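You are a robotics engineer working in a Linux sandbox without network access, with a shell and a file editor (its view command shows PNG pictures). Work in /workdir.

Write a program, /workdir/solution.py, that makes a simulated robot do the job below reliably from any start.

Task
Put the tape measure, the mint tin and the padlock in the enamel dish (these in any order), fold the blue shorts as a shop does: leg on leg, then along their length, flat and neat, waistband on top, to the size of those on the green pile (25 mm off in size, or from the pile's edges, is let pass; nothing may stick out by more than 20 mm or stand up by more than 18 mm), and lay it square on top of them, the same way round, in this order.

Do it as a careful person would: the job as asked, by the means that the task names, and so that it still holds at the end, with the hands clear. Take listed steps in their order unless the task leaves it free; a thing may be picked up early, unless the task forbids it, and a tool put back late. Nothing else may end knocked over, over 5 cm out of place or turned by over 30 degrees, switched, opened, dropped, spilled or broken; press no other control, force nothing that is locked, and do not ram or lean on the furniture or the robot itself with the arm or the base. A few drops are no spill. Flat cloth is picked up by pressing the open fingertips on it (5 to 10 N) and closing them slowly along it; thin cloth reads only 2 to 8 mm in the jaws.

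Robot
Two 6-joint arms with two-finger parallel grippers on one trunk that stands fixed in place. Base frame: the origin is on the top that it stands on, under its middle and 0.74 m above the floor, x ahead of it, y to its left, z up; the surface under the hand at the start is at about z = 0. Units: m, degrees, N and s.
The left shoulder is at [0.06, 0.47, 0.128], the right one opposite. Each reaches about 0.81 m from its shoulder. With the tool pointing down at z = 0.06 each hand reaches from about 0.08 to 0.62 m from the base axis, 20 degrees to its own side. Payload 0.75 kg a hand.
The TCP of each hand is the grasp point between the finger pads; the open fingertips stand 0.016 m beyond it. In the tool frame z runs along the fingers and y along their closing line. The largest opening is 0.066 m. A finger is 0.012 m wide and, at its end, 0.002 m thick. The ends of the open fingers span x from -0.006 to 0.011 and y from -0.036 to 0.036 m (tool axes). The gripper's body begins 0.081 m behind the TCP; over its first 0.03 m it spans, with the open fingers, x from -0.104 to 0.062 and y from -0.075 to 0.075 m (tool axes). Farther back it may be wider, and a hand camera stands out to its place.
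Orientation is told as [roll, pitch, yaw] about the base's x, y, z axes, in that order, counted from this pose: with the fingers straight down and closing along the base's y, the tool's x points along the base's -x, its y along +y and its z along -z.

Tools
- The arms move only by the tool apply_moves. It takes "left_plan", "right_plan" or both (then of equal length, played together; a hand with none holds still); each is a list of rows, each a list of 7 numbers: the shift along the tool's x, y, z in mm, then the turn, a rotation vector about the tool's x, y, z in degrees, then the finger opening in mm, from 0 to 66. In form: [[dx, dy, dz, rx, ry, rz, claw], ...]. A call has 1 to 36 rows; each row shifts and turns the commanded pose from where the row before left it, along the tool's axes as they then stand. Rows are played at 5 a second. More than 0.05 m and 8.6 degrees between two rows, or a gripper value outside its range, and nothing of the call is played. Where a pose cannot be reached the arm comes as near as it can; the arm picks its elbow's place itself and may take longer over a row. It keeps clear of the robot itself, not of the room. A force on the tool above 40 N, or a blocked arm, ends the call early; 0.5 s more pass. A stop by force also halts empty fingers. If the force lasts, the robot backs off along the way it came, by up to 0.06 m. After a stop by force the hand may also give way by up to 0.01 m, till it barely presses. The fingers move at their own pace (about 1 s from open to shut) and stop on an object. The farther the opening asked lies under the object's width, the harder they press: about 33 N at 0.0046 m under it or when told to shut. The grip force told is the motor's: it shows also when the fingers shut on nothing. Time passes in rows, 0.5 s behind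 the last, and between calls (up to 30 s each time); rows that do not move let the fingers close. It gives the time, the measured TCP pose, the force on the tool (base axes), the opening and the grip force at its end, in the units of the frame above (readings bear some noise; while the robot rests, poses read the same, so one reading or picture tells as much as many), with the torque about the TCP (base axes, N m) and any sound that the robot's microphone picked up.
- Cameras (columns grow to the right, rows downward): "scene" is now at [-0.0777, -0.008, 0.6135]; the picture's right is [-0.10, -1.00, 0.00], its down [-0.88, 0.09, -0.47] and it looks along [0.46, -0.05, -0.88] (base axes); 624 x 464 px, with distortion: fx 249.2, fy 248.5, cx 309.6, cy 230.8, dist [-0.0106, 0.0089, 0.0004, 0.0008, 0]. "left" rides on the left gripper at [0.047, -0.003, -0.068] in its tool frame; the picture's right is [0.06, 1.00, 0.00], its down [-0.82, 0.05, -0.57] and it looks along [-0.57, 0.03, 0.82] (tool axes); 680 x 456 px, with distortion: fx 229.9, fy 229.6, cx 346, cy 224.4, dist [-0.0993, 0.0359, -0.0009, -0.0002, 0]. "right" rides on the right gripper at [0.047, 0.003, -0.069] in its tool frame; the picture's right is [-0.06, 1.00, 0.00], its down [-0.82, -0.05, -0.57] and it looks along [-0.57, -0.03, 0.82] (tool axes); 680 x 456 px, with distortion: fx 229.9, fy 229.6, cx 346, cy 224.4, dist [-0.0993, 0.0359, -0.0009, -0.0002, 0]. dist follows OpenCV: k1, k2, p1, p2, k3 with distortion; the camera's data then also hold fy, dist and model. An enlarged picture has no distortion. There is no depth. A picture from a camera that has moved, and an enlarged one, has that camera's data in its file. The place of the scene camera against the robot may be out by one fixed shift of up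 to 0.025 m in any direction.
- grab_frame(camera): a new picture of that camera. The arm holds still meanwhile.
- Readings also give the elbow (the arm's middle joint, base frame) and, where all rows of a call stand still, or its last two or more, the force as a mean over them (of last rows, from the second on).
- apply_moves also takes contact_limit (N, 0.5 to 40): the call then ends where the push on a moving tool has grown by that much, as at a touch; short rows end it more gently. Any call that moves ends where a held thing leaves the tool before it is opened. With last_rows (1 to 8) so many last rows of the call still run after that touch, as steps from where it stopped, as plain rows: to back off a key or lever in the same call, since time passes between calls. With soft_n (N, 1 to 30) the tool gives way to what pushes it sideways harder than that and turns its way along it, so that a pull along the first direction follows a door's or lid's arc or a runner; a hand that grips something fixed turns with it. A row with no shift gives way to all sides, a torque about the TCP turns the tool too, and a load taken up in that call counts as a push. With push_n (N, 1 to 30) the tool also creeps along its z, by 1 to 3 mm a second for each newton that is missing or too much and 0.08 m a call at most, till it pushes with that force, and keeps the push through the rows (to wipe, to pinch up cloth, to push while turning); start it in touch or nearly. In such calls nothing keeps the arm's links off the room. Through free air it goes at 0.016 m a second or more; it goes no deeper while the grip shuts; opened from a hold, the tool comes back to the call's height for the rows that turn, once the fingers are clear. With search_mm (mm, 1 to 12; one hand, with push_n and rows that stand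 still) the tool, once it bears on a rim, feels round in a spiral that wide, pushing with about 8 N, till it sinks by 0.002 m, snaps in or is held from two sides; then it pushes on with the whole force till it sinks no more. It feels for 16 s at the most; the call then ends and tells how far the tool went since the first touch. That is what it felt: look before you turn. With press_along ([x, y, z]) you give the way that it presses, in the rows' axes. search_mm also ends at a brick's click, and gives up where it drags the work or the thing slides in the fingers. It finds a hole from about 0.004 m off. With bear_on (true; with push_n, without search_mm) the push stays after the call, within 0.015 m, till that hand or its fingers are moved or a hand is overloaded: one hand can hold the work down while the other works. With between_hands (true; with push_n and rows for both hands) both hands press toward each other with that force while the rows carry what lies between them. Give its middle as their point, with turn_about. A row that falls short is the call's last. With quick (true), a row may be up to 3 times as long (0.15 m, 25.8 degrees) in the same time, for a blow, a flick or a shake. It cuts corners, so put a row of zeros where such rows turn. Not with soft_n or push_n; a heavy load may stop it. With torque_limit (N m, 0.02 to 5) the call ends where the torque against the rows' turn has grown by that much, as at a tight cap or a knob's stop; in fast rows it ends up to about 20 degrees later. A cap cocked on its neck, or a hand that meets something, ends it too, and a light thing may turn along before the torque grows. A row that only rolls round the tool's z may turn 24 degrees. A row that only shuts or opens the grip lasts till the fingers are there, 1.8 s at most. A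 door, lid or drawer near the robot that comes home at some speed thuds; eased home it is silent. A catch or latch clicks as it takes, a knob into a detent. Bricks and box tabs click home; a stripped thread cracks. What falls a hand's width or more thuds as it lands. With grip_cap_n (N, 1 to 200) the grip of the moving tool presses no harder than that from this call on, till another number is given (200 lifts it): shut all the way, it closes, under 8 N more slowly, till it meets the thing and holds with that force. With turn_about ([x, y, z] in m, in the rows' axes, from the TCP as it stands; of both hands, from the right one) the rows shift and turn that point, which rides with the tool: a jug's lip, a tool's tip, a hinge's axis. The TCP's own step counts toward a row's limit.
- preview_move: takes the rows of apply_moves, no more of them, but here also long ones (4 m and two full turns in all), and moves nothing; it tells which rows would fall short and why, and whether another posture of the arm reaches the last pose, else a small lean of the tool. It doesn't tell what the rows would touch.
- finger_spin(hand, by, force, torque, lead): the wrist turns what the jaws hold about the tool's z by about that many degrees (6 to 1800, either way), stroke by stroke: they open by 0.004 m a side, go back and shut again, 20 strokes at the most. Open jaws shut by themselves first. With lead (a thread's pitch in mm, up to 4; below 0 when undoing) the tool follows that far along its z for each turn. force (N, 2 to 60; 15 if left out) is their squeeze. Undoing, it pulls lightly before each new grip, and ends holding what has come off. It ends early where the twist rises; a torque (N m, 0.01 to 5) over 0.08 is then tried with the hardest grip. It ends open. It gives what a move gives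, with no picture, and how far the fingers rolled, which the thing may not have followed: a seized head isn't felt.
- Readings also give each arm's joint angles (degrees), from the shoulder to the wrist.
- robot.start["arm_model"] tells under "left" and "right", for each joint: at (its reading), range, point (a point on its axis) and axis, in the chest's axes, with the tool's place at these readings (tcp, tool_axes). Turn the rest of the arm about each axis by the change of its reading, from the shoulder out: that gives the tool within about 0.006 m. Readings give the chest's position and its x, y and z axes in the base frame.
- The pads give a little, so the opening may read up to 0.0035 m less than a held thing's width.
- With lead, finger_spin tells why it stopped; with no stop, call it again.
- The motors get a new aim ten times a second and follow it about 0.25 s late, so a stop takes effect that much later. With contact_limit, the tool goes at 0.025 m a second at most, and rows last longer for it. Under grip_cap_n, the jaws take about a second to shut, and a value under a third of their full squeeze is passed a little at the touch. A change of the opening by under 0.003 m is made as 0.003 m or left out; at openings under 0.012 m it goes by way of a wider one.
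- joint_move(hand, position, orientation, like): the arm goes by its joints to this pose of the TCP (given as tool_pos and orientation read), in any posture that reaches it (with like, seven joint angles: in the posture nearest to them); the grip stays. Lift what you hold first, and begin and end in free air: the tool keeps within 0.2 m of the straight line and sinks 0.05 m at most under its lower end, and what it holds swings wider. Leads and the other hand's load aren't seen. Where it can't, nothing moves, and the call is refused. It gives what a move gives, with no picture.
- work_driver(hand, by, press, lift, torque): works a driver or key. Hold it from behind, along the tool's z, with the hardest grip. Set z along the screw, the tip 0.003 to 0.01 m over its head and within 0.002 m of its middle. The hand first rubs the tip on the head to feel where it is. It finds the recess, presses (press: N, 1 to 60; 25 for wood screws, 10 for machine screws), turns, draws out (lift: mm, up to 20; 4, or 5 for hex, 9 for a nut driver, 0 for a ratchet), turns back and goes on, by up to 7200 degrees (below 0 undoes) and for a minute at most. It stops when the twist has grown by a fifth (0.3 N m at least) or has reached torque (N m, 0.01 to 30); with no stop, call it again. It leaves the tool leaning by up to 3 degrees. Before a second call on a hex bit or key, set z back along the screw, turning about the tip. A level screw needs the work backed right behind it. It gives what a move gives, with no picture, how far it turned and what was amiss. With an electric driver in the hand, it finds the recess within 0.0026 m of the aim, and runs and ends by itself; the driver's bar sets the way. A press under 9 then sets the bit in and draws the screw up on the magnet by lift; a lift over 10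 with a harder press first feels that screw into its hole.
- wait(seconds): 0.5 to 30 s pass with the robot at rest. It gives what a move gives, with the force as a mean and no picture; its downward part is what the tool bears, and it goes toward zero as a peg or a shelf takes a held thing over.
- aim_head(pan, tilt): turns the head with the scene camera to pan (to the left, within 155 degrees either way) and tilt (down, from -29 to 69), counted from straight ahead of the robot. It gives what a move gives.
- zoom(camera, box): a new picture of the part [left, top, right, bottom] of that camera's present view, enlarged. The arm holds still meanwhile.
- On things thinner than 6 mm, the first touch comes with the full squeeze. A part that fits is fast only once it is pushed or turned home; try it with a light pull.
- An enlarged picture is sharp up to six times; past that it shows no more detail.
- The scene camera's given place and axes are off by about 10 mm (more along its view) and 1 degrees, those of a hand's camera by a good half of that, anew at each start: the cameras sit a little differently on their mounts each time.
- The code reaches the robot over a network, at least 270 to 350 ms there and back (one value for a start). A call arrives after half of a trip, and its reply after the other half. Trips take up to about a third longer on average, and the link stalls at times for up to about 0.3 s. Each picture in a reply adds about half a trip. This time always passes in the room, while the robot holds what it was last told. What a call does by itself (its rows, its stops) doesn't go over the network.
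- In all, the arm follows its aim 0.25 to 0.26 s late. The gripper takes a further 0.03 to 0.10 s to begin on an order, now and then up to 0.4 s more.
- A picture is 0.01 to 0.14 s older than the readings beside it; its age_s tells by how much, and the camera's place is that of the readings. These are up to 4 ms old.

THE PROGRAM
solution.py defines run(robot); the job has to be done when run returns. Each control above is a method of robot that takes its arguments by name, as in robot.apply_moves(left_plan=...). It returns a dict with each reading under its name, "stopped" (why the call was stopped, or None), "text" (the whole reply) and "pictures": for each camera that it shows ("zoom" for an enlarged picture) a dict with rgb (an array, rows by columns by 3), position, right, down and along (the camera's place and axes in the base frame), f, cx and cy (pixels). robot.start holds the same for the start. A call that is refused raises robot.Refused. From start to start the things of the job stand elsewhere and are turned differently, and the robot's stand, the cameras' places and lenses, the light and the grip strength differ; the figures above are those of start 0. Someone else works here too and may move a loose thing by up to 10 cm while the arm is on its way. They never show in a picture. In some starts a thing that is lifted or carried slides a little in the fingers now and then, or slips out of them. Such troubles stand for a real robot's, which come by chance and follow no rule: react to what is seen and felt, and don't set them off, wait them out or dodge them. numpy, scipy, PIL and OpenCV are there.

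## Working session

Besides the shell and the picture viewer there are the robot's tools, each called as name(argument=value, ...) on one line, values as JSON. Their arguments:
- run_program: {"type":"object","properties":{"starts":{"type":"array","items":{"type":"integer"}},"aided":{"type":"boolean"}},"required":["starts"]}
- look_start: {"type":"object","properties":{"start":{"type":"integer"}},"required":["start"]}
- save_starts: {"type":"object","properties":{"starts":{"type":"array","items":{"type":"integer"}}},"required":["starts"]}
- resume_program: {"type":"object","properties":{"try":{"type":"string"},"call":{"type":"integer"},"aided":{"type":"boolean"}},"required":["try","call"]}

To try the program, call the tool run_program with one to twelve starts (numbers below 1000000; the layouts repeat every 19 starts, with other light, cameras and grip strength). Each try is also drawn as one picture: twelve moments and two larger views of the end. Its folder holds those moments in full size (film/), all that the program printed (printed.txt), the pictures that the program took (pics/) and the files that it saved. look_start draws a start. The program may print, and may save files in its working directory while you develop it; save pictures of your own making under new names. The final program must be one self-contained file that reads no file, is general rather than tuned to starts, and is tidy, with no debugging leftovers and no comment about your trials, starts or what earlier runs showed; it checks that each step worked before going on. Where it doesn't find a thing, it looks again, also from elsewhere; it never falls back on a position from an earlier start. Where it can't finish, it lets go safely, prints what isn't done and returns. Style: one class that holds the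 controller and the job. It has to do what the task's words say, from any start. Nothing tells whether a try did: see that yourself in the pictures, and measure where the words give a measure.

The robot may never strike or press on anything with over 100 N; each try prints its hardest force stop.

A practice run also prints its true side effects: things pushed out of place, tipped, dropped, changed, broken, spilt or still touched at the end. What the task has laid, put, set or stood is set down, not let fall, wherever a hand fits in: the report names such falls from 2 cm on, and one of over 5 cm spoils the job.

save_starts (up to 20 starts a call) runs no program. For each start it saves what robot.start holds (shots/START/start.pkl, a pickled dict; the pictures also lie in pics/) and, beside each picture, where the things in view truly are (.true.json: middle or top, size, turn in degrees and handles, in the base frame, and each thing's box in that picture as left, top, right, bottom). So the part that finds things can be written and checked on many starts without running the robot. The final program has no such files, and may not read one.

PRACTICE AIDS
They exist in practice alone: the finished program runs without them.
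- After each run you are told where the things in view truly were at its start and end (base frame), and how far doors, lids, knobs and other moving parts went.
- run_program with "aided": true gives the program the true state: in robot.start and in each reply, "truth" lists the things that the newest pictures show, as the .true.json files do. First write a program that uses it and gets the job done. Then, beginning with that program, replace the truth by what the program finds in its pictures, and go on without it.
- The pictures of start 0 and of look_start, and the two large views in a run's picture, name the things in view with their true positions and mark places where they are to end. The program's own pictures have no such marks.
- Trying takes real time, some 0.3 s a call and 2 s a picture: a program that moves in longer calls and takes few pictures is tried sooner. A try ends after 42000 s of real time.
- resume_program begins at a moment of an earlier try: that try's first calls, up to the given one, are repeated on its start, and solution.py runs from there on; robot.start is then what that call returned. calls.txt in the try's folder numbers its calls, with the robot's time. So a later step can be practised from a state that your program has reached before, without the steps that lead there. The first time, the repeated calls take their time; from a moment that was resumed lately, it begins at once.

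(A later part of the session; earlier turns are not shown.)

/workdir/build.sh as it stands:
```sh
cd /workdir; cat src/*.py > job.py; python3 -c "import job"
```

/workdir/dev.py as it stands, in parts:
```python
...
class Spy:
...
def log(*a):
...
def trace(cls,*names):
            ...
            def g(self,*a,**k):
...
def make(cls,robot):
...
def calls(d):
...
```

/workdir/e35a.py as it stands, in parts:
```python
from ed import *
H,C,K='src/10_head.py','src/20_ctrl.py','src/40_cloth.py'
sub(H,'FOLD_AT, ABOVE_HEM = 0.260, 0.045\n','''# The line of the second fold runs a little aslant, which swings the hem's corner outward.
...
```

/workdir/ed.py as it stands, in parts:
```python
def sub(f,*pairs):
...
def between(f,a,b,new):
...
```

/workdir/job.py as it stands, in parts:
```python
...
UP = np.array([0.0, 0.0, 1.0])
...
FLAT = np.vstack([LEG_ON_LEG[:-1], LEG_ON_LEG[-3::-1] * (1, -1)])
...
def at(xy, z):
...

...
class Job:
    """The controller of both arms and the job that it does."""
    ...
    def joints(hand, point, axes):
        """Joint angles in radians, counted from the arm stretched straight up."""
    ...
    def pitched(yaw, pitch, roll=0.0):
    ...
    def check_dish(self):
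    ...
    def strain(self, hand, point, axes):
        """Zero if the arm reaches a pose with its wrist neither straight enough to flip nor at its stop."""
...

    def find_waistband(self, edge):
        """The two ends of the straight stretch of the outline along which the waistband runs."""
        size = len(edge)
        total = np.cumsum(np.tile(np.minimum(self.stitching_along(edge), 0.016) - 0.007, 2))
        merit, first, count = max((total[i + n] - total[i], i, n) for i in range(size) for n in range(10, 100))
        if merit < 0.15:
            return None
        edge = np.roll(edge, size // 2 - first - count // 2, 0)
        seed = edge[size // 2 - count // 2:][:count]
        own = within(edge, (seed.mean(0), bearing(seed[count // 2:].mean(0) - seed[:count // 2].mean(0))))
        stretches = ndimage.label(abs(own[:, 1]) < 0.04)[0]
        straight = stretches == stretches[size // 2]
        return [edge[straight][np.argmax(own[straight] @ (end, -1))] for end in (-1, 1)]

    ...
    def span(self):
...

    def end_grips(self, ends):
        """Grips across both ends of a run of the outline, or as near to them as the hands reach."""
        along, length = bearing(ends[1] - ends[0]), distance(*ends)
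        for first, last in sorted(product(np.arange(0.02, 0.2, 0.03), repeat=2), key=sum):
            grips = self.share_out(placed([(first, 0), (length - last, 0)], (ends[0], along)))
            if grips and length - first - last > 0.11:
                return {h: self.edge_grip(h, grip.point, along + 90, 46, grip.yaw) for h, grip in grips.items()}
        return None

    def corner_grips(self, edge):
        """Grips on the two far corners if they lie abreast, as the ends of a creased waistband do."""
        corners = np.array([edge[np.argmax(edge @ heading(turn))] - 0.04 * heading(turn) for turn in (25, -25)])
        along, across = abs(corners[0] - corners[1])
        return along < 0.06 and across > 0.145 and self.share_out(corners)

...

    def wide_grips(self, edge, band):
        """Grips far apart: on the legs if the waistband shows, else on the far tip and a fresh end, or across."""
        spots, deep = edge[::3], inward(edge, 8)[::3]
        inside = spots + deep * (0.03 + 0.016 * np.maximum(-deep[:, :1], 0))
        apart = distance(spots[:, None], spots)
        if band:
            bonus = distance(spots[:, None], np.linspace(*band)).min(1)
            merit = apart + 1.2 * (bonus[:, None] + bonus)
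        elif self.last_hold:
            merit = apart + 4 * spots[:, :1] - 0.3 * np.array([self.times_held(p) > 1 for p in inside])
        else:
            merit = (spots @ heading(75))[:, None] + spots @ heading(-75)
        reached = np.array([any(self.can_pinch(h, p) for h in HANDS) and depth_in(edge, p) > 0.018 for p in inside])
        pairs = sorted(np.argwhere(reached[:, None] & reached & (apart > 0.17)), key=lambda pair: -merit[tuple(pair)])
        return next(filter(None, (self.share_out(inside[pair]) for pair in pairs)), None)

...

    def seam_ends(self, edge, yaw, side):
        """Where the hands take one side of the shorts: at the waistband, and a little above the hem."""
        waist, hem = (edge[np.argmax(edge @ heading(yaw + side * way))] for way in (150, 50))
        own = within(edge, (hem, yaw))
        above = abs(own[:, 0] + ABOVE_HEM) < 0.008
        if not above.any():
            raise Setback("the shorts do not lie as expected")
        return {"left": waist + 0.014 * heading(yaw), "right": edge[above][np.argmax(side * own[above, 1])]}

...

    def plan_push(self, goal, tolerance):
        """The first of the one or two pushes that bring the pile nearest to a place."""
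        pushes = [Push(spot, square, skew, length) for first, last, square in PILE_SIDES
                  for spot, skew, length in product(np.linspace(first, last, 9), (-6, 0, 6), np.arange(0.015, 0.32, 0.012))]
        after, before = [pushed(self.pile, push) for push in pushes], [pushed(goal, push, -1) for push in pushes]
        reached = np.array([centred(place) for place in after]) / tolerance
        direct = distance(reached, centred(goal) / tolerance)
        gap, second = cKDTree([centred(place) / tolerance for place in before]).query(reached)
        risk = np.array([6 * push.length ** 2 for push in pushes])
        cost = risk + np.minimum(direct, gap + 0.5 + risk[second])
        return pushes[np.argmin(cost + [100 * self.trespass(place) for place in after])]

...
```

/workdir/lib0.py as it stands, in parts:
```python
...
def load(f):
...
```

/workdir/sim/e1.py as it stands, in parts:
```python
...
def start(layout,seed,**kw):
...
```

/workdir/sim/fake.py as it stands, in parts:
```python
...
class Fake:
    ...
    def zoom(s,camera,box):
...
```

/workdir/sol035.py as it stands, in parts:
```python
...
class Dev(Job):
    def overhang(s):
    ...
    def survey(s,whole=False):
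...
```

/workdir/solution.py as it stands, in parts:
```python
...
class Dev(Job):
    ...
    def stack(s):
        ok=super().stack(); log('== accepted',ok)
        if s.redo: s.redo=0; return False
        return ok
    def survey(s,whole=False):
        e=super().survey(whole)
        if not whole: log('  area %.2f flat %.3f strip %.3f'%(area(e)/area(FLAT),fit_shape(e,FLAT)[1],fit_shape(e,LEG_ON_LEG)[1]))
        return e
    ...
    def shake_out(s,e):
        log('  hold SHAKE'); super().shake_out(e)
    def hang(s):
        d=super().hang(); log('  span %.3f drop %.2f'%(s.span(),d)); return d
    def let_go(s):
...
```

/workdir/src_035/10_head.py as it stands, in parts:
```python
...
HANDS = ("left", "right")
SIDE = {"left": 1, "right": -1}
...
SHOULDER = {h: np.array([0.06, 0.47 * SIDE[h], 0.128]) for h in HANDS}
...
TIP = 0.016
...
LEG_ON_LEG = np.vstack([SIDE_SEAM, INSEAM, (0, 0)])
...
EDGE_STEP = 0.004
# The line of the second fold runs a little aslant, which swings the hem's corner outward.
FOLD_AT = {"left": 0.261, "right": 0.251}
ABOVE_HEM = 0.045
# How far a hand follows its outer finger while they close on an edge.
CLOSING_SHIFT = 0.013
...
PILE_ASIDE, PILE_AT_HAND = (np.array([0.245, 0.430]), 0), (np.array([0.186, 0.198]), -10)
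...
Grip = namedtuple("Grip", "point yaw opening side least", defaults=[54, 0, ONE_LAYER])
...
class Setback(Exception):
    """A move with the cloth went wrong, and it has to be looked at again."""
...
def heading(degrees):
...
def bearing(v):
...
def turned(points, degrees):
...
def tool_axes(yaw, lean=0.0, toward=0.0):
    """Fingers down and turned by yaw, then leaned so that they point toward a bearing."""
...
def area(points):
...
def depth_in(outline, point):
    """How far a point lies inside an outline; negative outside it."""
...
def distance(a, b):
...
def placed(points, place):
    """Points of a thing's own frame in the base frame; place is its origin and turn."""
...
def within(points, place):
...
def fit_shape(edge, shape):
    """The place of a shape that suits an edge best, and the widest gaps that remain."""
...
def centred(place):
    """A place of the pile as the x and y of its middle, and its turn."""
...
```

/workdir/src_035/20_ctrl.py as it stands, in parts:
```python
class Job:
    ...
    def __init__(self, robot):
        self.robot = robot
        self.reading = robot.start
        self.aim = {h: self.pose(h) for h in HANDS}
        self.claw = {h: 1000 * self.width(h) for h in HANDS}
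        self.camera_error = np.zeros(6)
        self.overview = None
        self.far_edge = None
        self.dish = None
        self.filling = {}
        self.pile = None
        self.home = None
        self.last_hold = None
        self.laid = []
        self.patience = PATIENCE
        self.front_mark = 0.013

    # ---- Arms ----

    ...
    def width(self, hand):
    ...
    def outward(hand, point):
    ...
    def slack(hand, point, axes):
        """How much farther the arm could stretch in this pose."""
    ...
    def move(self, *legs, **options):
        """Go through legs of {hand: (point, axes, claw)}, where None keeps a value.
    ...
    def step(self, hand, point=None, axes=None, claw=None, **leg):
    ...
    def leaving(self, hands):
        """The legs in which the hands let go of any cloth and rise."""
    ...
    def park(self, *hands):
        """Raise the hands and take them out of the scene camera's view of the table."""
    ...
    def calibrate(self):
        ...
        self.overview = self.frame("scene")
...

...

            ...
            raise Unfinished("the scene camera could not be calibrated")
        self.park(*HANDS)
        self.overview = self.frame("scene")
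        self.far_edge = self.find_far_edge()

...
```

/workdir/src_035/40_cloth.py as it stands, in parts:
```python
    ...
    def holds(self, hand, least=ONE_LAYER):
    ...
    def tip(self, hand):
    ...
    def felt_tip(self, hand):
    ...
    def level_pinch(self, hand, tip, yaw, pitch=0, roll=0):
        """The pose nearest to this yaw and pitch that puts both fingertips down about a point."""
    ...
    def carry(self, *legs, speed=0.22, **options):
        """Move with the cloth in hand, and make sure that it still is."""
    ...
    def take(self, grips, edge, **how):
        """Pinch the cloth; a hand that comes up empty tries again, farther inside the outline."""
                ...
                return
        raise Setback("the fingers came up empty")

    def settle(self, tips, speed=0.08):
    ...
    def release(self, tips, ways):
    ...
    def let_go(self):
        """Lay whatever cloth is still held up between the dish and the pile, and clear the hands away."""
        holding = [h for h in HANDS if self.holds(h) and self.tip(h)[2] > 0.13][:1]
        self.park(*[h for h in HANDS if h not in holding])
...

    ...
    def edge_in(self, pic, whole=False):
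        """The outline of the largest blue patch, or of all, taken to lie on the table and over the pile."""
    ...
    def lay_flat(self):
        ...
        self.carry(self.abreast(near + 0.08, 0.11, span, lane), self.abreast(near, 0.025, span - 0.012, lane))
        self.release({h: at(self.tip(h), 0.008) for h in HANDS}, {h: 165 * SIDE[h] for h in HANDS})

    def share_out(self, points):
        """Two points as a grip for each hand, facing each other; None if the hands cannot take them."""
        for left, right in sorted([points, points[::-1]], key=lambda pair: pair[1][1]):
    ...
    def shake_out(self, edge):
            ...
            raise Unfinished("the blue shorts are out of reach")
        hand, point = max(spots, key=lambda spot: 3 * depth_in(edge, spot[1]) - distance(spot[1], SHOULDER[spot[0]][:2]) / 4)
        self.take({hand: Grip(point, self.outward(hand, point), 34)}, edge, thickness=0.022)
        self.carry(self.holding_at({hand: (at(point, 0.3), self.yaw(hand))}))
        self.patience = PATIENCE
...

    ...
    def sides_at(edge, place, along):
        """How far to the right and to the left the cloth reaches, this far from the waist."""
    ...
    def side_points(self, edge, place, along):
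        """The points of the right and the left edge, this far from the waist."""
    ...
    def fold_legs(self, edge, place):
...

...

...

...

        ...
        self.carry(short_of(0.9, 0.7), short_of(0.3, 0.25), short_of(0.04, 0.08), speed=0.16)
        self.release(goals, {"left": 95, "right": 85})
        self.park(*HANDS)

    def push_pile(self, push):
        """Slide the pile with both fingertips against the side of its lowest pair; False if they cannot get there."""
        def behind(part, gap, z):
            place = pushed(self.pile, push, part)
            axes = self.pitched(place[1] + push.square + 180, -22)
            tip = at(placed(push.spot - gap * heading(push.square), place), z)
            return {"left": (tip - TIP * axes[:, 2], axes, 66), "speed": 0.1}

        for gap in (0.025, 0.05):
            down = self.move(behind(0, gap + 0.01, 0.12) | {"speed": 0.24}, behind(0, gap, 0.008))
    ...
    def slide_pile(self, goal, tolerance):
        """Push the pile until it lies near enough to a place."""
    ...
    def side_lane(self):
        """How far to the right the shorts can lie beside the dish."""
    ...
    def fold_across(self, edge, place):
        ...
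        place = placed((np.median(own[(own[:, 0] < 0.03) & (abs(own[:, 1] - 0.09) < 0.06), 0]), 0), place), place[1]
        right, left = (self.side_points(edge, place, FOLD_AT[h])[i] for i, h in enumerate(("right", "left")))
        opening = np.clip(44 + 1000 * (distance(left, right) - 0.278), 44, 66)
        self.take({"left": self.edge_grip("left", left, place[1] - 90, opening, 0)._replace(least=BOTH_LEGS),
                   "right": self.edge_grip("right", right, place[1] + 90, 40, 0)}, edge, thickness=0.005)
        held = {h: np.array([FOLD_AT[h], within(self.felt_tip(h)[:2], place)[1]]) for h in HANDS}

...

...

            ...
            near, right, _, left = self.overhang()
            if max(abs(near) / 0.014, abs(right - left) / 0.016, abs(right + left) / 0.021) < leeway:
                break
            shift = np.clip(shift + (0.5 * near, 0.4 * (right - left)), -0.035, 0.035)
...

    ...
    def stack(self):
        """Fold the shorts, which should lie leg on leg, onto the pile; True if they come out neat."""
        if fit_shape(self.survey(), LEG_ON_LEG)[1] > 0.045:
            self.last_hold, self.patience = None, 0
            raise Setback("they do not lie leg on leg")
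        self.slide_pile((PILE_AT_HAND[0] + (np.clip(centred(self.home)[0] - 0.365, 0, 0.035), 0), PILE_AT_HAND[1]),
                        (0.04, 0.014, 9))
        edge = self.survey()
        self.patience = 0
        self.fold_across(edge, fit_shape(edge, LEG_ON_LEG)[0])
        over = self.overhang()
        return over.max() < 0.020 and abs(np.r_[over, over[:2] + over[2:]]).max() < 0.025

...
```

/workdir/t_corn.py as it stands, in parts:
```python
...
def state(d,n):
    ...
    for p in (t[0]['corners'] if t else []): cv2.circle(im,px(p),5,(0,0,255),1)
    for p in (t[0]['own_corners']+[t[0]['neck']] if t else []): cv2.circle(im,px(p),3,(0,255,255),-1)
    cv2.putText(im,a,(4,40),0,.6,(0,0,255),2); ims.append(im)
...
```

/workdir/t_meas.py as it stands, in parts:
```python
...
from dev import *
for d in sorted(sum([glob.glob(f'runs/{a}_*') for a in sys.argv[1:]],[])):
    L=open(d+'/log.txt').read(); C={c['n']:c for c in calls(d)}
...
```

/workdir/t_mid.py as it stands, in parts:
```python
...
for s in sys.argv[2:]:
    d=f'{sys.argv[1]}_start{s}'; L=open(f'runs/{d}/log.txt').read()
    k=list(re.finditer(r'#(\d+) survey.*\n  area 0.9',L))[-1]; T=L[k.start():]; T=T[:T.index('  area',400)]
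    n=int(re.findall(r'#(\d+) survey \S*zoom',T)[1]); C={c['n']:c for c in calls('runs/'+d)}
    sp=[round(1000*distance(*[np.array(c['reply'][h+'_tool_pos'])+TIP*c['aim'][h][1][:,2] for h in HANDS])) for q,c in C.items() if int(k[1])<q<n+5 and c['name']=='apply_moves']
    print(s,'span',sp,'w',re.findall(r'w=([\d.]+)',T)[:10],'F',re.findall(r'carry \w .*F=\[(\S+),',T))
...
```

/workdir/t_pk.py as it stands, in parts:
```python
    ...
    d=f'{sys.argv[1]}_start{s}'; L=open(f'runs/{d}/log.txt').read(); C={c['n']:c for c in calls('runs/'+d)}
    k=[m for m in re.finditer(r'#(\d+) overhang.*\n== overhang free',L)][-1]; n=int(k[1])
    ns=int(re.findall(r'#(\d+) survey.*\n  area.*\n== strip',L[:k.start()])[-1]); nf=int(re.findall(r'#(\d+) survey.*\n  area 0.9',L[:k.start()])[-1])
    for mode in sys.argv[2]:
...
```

View /workdir/v/a.png

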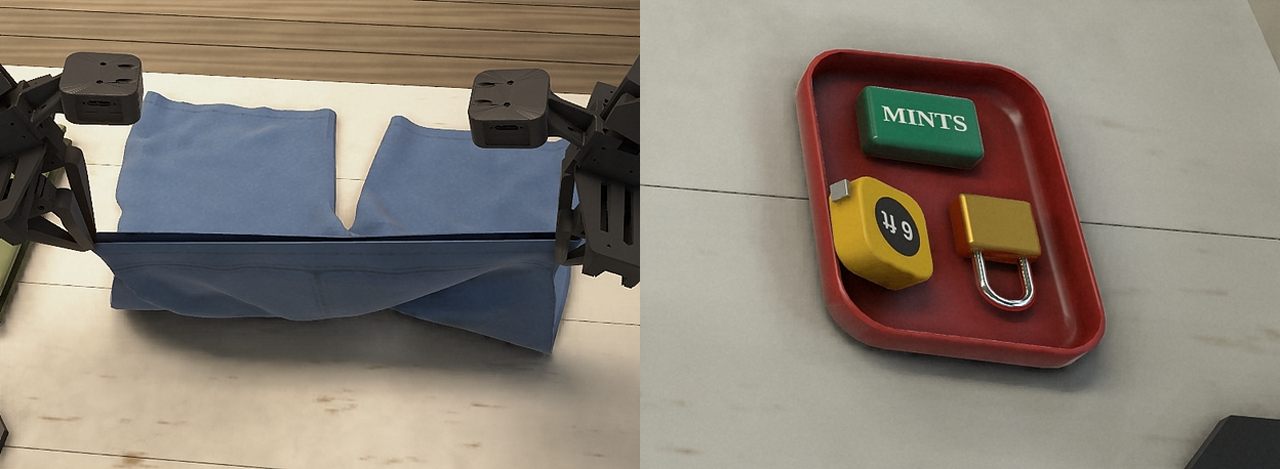

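```bash
cd /workdir && export OMP_NUM_THREADS=1; cat > t_wid.py <<'E'
import glob,re
from t_corn import *
for d in sorted(sum([glob.glob(f'runs/{a}_*') for a in sys.argv[1:]],[])):
    L=open(d+'/log.txt').read(); C={c['n']:c for c in calls(d)}
    for k in re.finditer(r'#(\d+) overhang.*\n== overhang free',L):
        ns=int(re.findall(r'#(\d+) survey.*\n  area.*\n== strip',L[:k.start()])[-1])
        j,c,pic=state(d[5:],ns); edge=j.edge_in(pic); place=fit_shape(edge,LEG_ON_LEG)[0]
        waist, hip = (j.side_points(edge, place, along)[0] for along in (0.04, 0.23))
        place = waist, bearing(hip - waist); own = within(edge, place)
        place = placed((np.median(own[(own[:, 0] < 0.03) & (abs(own[:, 1] - 0.09) < 0.06), 0]), 0), place), place[1]
        own=within(edge,place); hem=own[np.argmax(own@heading(60))]
        t0=[t for t in c['reply']['truth'] if 'blue' in t['name']][0]; tc=within(np.array(t0['own_corners'])[:,:2],place)
        n=ns+1
        while C[n+1]['name']=='apply_moves' and not max(C[n+1]['reply'][h+'_tool_pos'][2] for h in HANDS)>.2: n+=1
        j.reading=C[n]['reply']; g={h:within(j.felt_tip(h)[:2],place) for h in HANDS}
        T=C[int(k[1])]['reply']['truth']; b=[t for t in T if 'blue' in t['name']][0]; G=max([t for t in T if 'green' in t['name']],key=lambda t:t['centre'][2])
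        P=(np.array(G['centre'][:2])-turned((.139,.1585),G['yaw']-90),G['yaw']-90); lo=within(np.array(b['corners']+b['own_corners'])[:,:2],P)
        f=lambda p:(1000*np.array(p)).round().astype(int).tolist()
        print(d[14:],'hem',f(hem),'w261',f(np.ptp(j.sides_at(edge,place,.261))),'true hems',f(tc[:2]),'grips',f(g['left']),f(g['right']),'| box',f(lo.min(0)),f(lo.max(0)),'W',f(np.ptp(lo[:,1])),'own',f(lo[4:]),'neck',f(within(b['neck'][:2],P)))
E
python t_wid.py 035
```

```text
115 hem [472, 290] w261 267 true hems [[451, 287], [466, 285]] grips [264, 234] [253, 17] | box [19, -15] [296, 327] W 343 own [[119, 327], [113, 24], [27, 50], [19, 210]] neck [23, 27]
115 hem [456, 314] w261 283 true hems [[436, 304], [434, 321]] grips [267, 250] [254, 16] | box [-7, -6] [283, 316] W 322 own [[139, 307], [117, 316], [-7, 167], [10, 178]] neck [4, 8]
116 hem [460, 308] w261 266 true hems [[471, 283], [466, 301]] grips [261, 244] [250, 15] | box [-1, -4] [289, 320] W 324 own [[102, 299], [89, 314], [16, 191], [28, 180]] neck [-1, 15]
117 hem [467, 301] w261 265 true hems [[467, 276], [471, 290]] grips [265, 236] [250, 14] | box [9, -4] [271, 321] W 324 own [[99, 289], [78, 309], [15, 180], [9, 140]] neck [12, 17]
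121 hem [454, 325] w261 295 true hems [[431, 304], [440, 324]] grips [266, 262] [252, 18] | box [-19, -56] [289, 308] W 364 own [[88, 300], [66, 308], [-19, 133], [-13, 104]] neck [36, -50]
122 hem [461, 313] w261 273 true hems [[452, 282], [456, 312]] grips [261, 244] [250, 15] | box [-2, 4] [282, 344] W 341 own [[117, 299], [121, 336], [-2, 203], [20, 150]] neck [3, 20]
125 hem [444, 328] w261 301 true hems [[454, 307], [428, 328]] grips [270, 257] [251, 17] | box [-4, -10] [279, 344] W 354 own [[128, 322], [141, 339], [41, 180], [-4, 171]] neck [19, -11]
126 hem [463, 310] w261 272 true hems [[468, 285], [453, 309]] grips [260, 255] [254, 15] | box [9, 8] [278, 314] W 307 own [[81, 293], [88, 314], [9, 174], [14, 188]] neck [10, 8]
127 hem [492, 299] w261 264 true hems [[470, 283], [461, 309]] grips [260, 249] [251, 16] | box [-7, 0] [293, 327] W 327 own [[104, 298], [100, 327], [4, 210], [28, 182]] neck [-7, 25]
129 hem [466, 313] w261 275 true hems [[453, 286], [465, 303]] grips [261, 259] [252, 16] | box [3, 2] [271, 335] W 333 own [[53, 256], [86, 323], [12, 203], [13, 142]] neck [9, 42]
130 hem [477, 301] w261 272 true hems [[472, 284], [466, 302]] grips [262, 251] [252, 23] | box [9, 4] [275, 312] W 307 own [[78, 283], [77, 312], [16, 185], [9, 170]] neck [11, 20]
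132 hem [493, 294] w261 269 true hems [[463, 279], [462, 304]] grips [264, 248] [252, 16] | box [-4, -5] [274, 321] W 327 own [[96, 293], [85, 321], [-4, 200], [7, 146]] neck [6, 13]
```

```bash
cd /workdir && export OMP_NUM_THREADS=1; cat > t_slack.py <<'E'
import glob,re
from t_corn import *
for d in sorted(sum([glob.glob(f'runs/{a}_*') for a in sys.argv[1:]],[])):
    L=open(d+'/log.txt').read(); C={c['n']:c for c in calls(d)}
    for k in re.finditer(r'> side_lane.*\n#(\d+) \S+ carry.*\n.*\n#\d+ survey',L):
        n=int(k[1]); j=Job.__new__(Job); out=[]
        for m in (n-1,n,n+3,n+4):
            j.reading=C[m]['reply']; t=[j.felt_tip(h) for h in HANDS]; out.append(int(1000*distance(*t)))
        z=[t for t in C[n+11]['reply']['truth'] if 'blue' in t['name']][0]
        print(d[14:],n,out,'slack',out[0]-out[2],'tips',np.round(t,3).tolist(),'top',z['top_z'],'Wup-Wlow',np.round(np.subtract(*z['own_corners'][3:1:-1]),3),'hem',np.round(np.subtract(*z['own_corners'][:2]),3))
E
python t_slack.py 035
```

```text
115 146 [416, 424, 411, 410] slack 5 tips [[0.152, 0.022, 0.015], [0.545, 0.141, 0.024]] top 0.034 Wup-Wlow [-0.006  0.01   0.008] hem [-0.015  0.     0.022]
115 308 [419, 431, 411, 409] slack 8 tips [[0.14, 0.019, 0.015], [0.526, 0.155, 0.023]] top 0.035 Wup-Wlow [0.023 0.005 0.007] hem [ 0.002 -0.016  0.024]
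116 117 [414, 422, 412, 417] slack 2 tips [[0.147, -0.028, 0.013], [0.537, 0.119, 0.02]] top 0.029 Wup-Wlow [-0.008  0.011  0.008] hem [ 0.008 -0.017  0.021]
117 129 [428, 424, 416, 417] slack 12 tips [[0.171, -0.022, 0.016], [0.573, 0.093, 0.016]] top 0.031 Wup-Wlow [-0.036 -0.001  0.02 ] hem [-0.004 -0.014  0.016]
121 132 [424, 428, 399, 399] slack 25 tips [[0.179, 0.034, 0.017], [0.569, 0.116, 0.02]] top 0.035 Wup-Wlow [-0.004 -0.026  0.008] hem [-0.01  -0.019  0.021]
122 111 [437, 444, 420, 427] slack 17 tips [[0.151, -0.02, 0.014], [0.552, 0.13, 0.019]] top 0.034 Wup-Wlow [ 0.012 -0.028  0.027] hem [-0.001 -0.03   0.022]
125 155 [433, 441, 395, 404] slack 38 tips [[0.176, 0.01, 0.018], [0.568, 0.109, 0.017]] top 0.031 Wup-Wlow [ 0.004 -0.016  0.012] hem [ 0.025 -0.022  0.003]
126 256 [416, 421, 417, 423] slack -1 tips [[0.154, -0.024, 0.014], [0.552, 0.12, 0.014]] top 0.03 Wup-Wlow [0.001 0.011 0.01 ] hem [ 0.016 -0.024  0.008]
127 119 [433, 438, 426, 432] slack 7 tips [[0.167, -0.004, 0.015], [0.588, 0.095, 0.021]] top 0.036 Wup-Wlow [0.    0.011 0.013] hem [ 0.01  -0.025  0.02 ]
129 118 [425, 432, 403, 409] slack 22 tips [[0.178, -0.01, 0.016], [0.573, 0.101, 0.017]] top 0.037 Wup-Wlow [ 0.005 -0.025  0.019] hem [-0.011 -0.018  0.019]
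130 142 [428, 434, 417, 422] slack 11 tips [[0.157, -0.031, 0.015], [0.555, 0.11, 0.02]] top 0.028 Wup-Wlow [-0.017 -0.001  0.01 ] hem [ 0.007 -0.018  0.011]
132 154 [429, 432, 420, 423] slack 9 tips [[0.175, -0.009, 0.015], [0.586, 0.093, 0.019]] top 0.035 Wup-Wlow [-0.012 -0.027  0.012] hem [ 0.    -0.025  0.023]
```

```bash
cd /workdir && export OMP_NUM_THREADS=1; cat ed.py; cat > e36a.py <<'E'
from ed import *
H,C,K='src/10_head.py','src/40_cloth.py','src/20_ctrl.py'
sub(H,'''# The line of the second fold runs a little aslant, which swings the hem's corner outward.
FOLD_AT = {"left": 0.261, "right": 0.251}
ABOVE_HEM = 0.045
''','''# Where the second fold lies, counted from the waist, and where the first is held, counted from the hem.
FOLD_AT, ABOVE_HEM = 0.256, 0.045
''')
sub(C,'''                return
        raise Setback("the fingers came up empty")''','''                return
        self.park(*HANDS)
        raise Setback("the fingers came up empty")''',
'''Lay whatever cloth is still held up between''','''Lay whatever cloth is still held between''',
'''if self.holds(h) and self.tip(h)[2] > 0.13][:1]''','''if self.holds(h)][:1]''',
'''{h: 165 * SIDE[h] for h in HANDS})
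''','''{h: 165 * SIDE[h] for h in HANDS})
        # A finger may have got inside the waistband, which drops off it only when slack.
        self.step("left", self.aim["left"][0] + (0, -0.05, 0.07))
''',
'''        hand, point = max(spots, key=lambda spot: 3 * depth_in(edge, spot[1]) - distance(spot[1], SHOULDER[spot[0]][:2]) / 4)
        self.take({hand: Grip(point, self.outward(hand, point), 34)}, edge, thickness=0.022)
''','''        merit = [3 * depth_in(edge, point) - distance(point, SHOULDER[hand][:2]) / 4 for hand, point in spots]
        hand, point = spots[np.argmax(merit + self.chance.uniform(0, 0.08, len(spots)))]
        self.take({hand: Grip(point, self.outward(hand, point))}, edge, thickness=0.012)
''',
'''        self.release(goals, {"left": 95, "right": 85})
        self.park(*HANDS)
''','''        self.release(goals, {"left": 95, "right": 85})
        self.park("right")
        self.smooth(edge, np.linspace(goals["left"][0] + 0.035, goals["right"][0] - 0.02, 4))

    def smooth(self, edge, xs):
        """Stroke outward over the upper leg's side seam at these x, in case it lies turned back."""
        stroke = [(-0.095, 0.07, 0.22), (-0.095, 0.017, 0.12), (0.025, 0.017, 0.1), (0.035, 0.07, 0.2)]
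        seam = [(x, edge[abs(edge[:, 0] - x) < 0.01, 1].max()) for x in xs]
        self.move(*self.leaving(["left"]), *[{"left": ((x, y + out, z + TIP), tool_axes(-80), 66), "speed": speed}
                                             for x, y in seam for out, z, speed in stroke])
        self.park("left")
''',
'''        right, left = (self.side_points(edge, place, FOLD_AT[h])[i] for i, h in enumerate(("right", "left")))
''','''        # A slant of the fold swings the hem's corner in or out, to the pile's width.
        slant = np.clip(0.3 * (0.320 - within(edge, place)[:, 1].max()), -0.005, 0.006)
        along = {h: FOLD_AT + SIDE[h] * slant for h in HANDS}
        right, left = self.side_points(edge, place, along["right"])[0], self.side_points(edge, place, along["left"])[1]
''',
'''np.array([FOLD_AT[h], within''','''np.array([along[h], within''',
'''            if max(abs(near) / 0.014, abs(right - left) / 0.016, abs(right + left) / 0.021) < leeway:
''','''            if not leeway < max(abs(near) / 0.014, abs(right - left) / 0.016, abs(right + left) / 0.021) < 4:
''',
'''        if fit_shape(self.survey(), LEG_ON_LEG)[1] > 0.045:
''','''        edge = self.survey()
        place, misfit = fit_shape(edge, LEG_ON_LEG)
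        if misfit > 0.045:
''',
'''        self.slide_pile((PILE_AT_HAND[0] + (np.clip(centred(self.home)[0] - 0.365, 0, 0.035), 0), PILE_AT_HAND[1]),
                        (0.04, 0.014, 9))
''','''        # The pile stays near the x of its home, and leaves room for a finger beside the shorts.
        least = min(centred(self.home)[0] - 0.18, 0.22), self.side_points(edge, place, FOLD_AT)[1, 1] + 0.095
        self.slide_pile((np.maximum(PILE_AT_HAND[0], least), PILE_AT_HAND[1]), (0.04, 0.014, 9))
''')
sub(K,'''        self.front_mark = 0.013
''','''        self.front_mark = 0.013
        self.chance = np.random.default_rng(0)
''')
E
python e36a.py && sh build.sh && cat sim/p2.py | head -60
```

```text
def sub(f,*pairs):
    s=open(f).read()
    for a,b in zip(pairs[::2],pairs[1::2]):
        assert s.count(a)==1,(s.count(a),a)
        s=s.replace(a,b)
    open(f,'w').write(s)
def between(f,a,b,new):
    s=open(f).read(); i=s.index(a); k=s.index(b,i+1) if b else len(s)
    open(f,'w').write(s[:i]+new+s[k:])
"""folding from flat with one forced re-landing, then a forced redo: p2.py LAYOUTS"""
from fake import *
from multiprocessing import Pool
import traceback,time
def run(k):
    r=Fake(k,k,soft=.3,sub=5,c=.013); j=r.job(); c=r.c; t0=time.time()
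    c.flat((-.55,-.5),0); j.front_sign=lambda *a:1; f=j.overhang; seen=[]
    def over():
        o=f(); seen.append(o.round(3).tolist()); return o+(0,.02,0,0) if len(seen)==1 else o
    j.overhang=over
    try:
        j.find_pile(); j.home=j.pile; j.slide_pile(PILE_ASIDE,(.08,.02,12))
        c.flat((.112,.1),r.rng.uniform(-4,4))
        for n in range(5):
            try:
                if j.advance(): r.note('done')
            except Setback as e: r.note(str(e)); j.let_go()
            if n!=2: r.snap(f'{k} top {c.x[:,2].max():.3f} {j.last_hold}\nL{r.uv.get("left")}\nR{r.uv.get("right")}',.2)
    except Exception: traceback.print_exc()
    print(k,round(r.t),round(time.time()-t0),r.notes,seen,flush=True)
    return (r.film+[r.film[0]*0]*4)[:4]
mont(sum(Pool(2).map(run,map(int,sys.argv[1:]),1),[]),'/workdir/v/a.png',4,400)
```

```bash
cd /workdir/sim && export OMP_NUM_THREADS=1 CONE=8; timeout 560 python p2.py 7 13 2>&1 | tail -12 | cut -c1-700
```

```text
The above exception was the direct cause of the following exception:

Traceback (most recent call last):
  File "/workdir/sim/p2.py", line 22, in <module>
    mont(sum(Pool(2).map(run,map(int,sys.argv[1:]),1),[]),'/workdir/v/a.png',4,400)
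             ~~~~~~~~~~~^^^^^^^^^^^^^^^^^^^^^^^^^^^^^
IndexError: list index out of range
```

```bash
cd /workdir && export OMP_NUM_THREADS=1; python - <<'E'
from job import *
import json
j=Job.__new__(Job)
for h,p,yaw,pitch in [('right',(.30,.04,.07),80,50),('right',(.40,.02,.07),85,55),('left',(.36,.64,.07),-90,40),('left',(.4,.62,.08),-80,45),('left',(.55,.5,.08),-140,30)]:
    a=j.pitched(yaw,pitch); print(h,p,j.strain(h,np.array(p),a),np.degrees(j.joints(h,np.array(p),a)).round(), (np.array(p)+a@(.047,0,-.068)).round(3),(a@(-.57,0,.82)).round(2))
for p in [(.19,-.1,.033),(.19,0.,.086),(.55,0,.033),(.58,.0,.086),(.55,.15,.033)]:
    a=tool_axes(-80); print(p,j.strain('left',np.array(p),a),j.slack('left',np.array(p),a))
L=json.load(open('layouts.json')); print(type(L), L[0] if isinstance(L,list) else list(L.items())[0])
E
```

```text
right (0.3, 0.04, 0.07) 0.2099568604385298 [ 59.  35.  91.  72.  17. -85.] [ 0.286 -0.041  0.078] [ 0.17  0.98 -0.09]
right (0.4, 0.02, 0.07) 0.1584803655161073 [ 45.  44.  80.  76.  33. -99.] [ 0.393 -0.062  0.071] [ 0.09  0.99 -0.  ]
left (0.36, 0.64, 0.07) 0 [ 45.  34.  89. -27.  89. 143.] [0.36  0.72  0.092] [ 0.   -0.96 -0.26]
left (0.4, 0.62, 0.08) 0 [ 43.  35.  87. -37.  87. 134.] [0.386 0.7   0.095] [ 0.17 -0.97 -0.18]
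left (0.55, 0.5, 0.08) 0 [  9.  64.  28. -16. 114. 146.] [0.607 0.548 0.115] [-0.69 -0.58 -0.43]
(0.19, -0.1, 0.033) 0.007629626742922044 0.001809259331426949
(0.19, 0.0, 0.086) 0 0.0831948888276669
(0.55, 0, 0.033) 3.7296302282088067 -0.09124075570522017
(0.58, 0.0, 0.086) 4.988605421598202 -0.12271513553995506
(0.55, 0.15, 0.033) 0.031187338958589203 0.00122031652603527
<class 'dict'> ('0', {'pile': [0.416, 0.495, 17.0], 'dish': [0.31, -0.36, 90.0], 'heap': [0.348, 0.095], 'far': None})
```

```bash
cd /workdir && python - <<'E'
from ed import *
between('src/40_cloth.py','''        self.move(*self.leaving(["left"]), *[{"left": ((x, y + out''','''        self.park("left")

    def push_pile''','''        legs = [{"left": (*self.level_pinch("left", np.array([x, y + out, z]), -75), 66), "speed": speed}
                for x, y in seam for out, z, speed in stroke]
        self.move(*self.leaving(["left"]), *legs)
''')
E
sh build.sh; cd sim; export OMP_NUM_THREADS=1 CONE=8; timeout 560 python p2.py 7 13 2>&1 | head -24 | cut -c1-500
```

```text
Traceback (most recent call last):
  File "/workdir/sim/p2.py", line 16, in run
    if j.advance(): r.note('done')
       ~~~~~~~~~^^
  File "/workdir/job.py", line 1252, in advance
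    self.fold_legs(edge, place)
    ~~~~~~~~~~~~~~^^^^^^^^^^^^^
  File "/workdir/job.py", line 1109, in fold_legs
    self.smooth(edge, np.linspace(goals["left"][0] + 0.035, goals["right"][0] - 0.02, 4))
    ~~~~~~~~~~~^^^^^^^^^^^^^^^^^^^^^^^^^^^^^^^^^^^^^^^^^^^^^^^^^^^^^^^^^^^^^^^^^^^^^^^^^^
  File "/workdir/job.py", line 1114, in smooth
    seam = [(x, edge[abs(edge[:, 0] - x) < 0.01, 1].max()) for x in xs]
                ~~~~~~~~~~~~~~~~~~~~~~~~~~~~~~~~~~~~~~~^^
ValueError: zero-size array to reduction operation maximum which has no identity
7 42 17 ['37 right body hits ground'] []
13 230 98 ['6 left tip hits ground', '136 they do not lie leg on leg', '149 left tip hits ground', '190 left tip hits ground', '215 taut'] [[-0.005, -0.012, 0.069, -0.017], [-0.007, -0.018, 0.063, -0.002], [-0.008, -0.021, 0.07, 0.0]]
multiprocessing.pool.RemoteTraceback: 
"""
Traceback (most recent call last):
```

```bash
cd /workdir && python - <<'E'
from ed import *
between('src/40_cloth.py','''        self.smooth(edge, np.linspace''','''    def push_pile''','''        self.smooth(np.linspace(goals["left"][:2] + (0.035, 0), goals["right"][:2] - (0.02, 0), 4))

    def smooth(self, spots):
        """Stroke outward over the upper leg's side seam, in case it lies turned back."""
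        stroke = [(-0.07, 0.07, 0.22), (-0.07, 0.017, 0.12), (0.055, 0.017, 0.1), (0.065, 0.07, 0.2)]
        legs = [{"left": (*self.level_pinch("left", np.array([x, y + out, z]), -75), 66), "speed": speed}
                for x, y in spots for out, z, speed in stroke]
        self.move(*self.leaving(["left"]), *legs)
        self.park("left")

''')
E
sh build.sh; cd sim; export OMP_NUM_THREADS=1 CONE=8; timeout 560 python p2.py 7 4 2>&1 | head -24 | cut -c1-500; grep -n "hits ground" fake.py
```

```text
7 209 73 ['37 right body hits ground', '107 taut', '111 taut', '126 they do not lie leg on leg'] [[-0.01, -0.012, 0.051, -0.008], [-0.01, -0.018, 0.067, -0.007]]
4 212 75 ['93 taut', '97 taut', '112 they do not lie leg on leg', '204 taut'] [[-0.01, -0.013, 0.033, -0.005], [-0.012, -0.015, 0.056, -0.011]]
54:            if any(b[2]<s.ground(b)+.003 for b in B[B[:,2]<.04]): s.note(h+' body hits ground')
56:            if t[2]<s.ground(t)-.004: s.note(h+' tip hits ground')
```

```bash
cd /workdir && cat > sol036.py <<'E'
import sys; sys.path.insert(0,'/workdir')
from dev import *
import job
STARTS=[133,134,135,137,138,139,141,142,145,147,150,151]
SLIP=(135,); REDO=(133,141,147)
class Stop(Exception): pass
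class Dev(Job):
    def overhang(s):
        o=super().overhang(); log('== overhang','held' if s.holds('left') else 'free',o); return o
    def fold_across(s,e,p):
        log('== strip',p,round(fit_shape(e,LEG_ON_LEG)[1],3),'pile',s.pile); super().fold_across(e,p)
    def smooth(s,spots):
        s.park('left'); log('== before smoothing'); s.survey(); super().smooth(spots)
    def side_view(s):
        p=at(placed((.14,.44),s.pile),.085); a=s.pitched(-90+s.pile[1]+10,45)
        s.move({'left':(p+.08*UP,a,66)},{'left':(p,a,66)}); s.robot.zoom(camera='left',box=[150,110,530,340]); s.park('left')
    def stack(s):
        ok=super().stack(); log('== accepted',ok); s.side_view()
        if s.redo==1: s.redo=2; return False
        return ok
    def survey(s,whole=False):
        e=super().survey(whole)
        if not whole: log('  area %.2f flat %.3f strip %.3f'%(area(e)/area(FLAT),fit_shape(e,FLAT)[1],fit_shape(e,LEG_ON_LEG)[1]))
        return e
    def spread(s,*a,**k):
        if time.time()-s.robot.t0>2500 or s.redo>3: raise Stop('time')
        super().spread(*a,**k); log('  hold',s.last_hold,[t for _,t in s.laid])
    def shake_out(s,e):
        if s.redo: s.redo+=1
        log('  hold SHAKE'); super().shake_out(e)
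        if s.redo: s.redo=9
    def stretch(s,*legs):
        if s.slip and len(legs)==3: s.slip=0; s.step('right',claw=30); raise Setback('forced slip')
        super().stretch(*legs)
    def hang(s):
        d=super().hang(); log('  span %.3f drop %.2f'%(s.span(),d)); return d
    def let_go(s):
        if sys.exc_info()[1]: log('  setback',sys.exc_info()[1])
        super().let_go()
trace(Dev,'find_waistband','wide_grips','end_grips','corner_grips','seam_ends','plan_push','side_lane','front_sign','push_pile')
def run(robot):
    j=make(Dev,robot); j.slip=j.start_no in SLIP; j.redo=int(j.start_no in REDO)
    try:
        try: j.run()
        except Stop as e: log('STOP',e); print('STOP',e); j.check_dish()
    except Exception: log(traceback.format_exc()); print(traceback.format_exc()[-300:])
E
cp sol036.py solution.py; rm -rf src_036; cp -r src src_036; python -c "
import solution; print([s%19 for s in solution.STARTS])"; df -h . | tail -1
```

```text
[0, 1, 2, 4, 5, 6, 8, 9, 12, 14, 17, 18]
/dev/vda        252G  2.8G   79G   4% /
```

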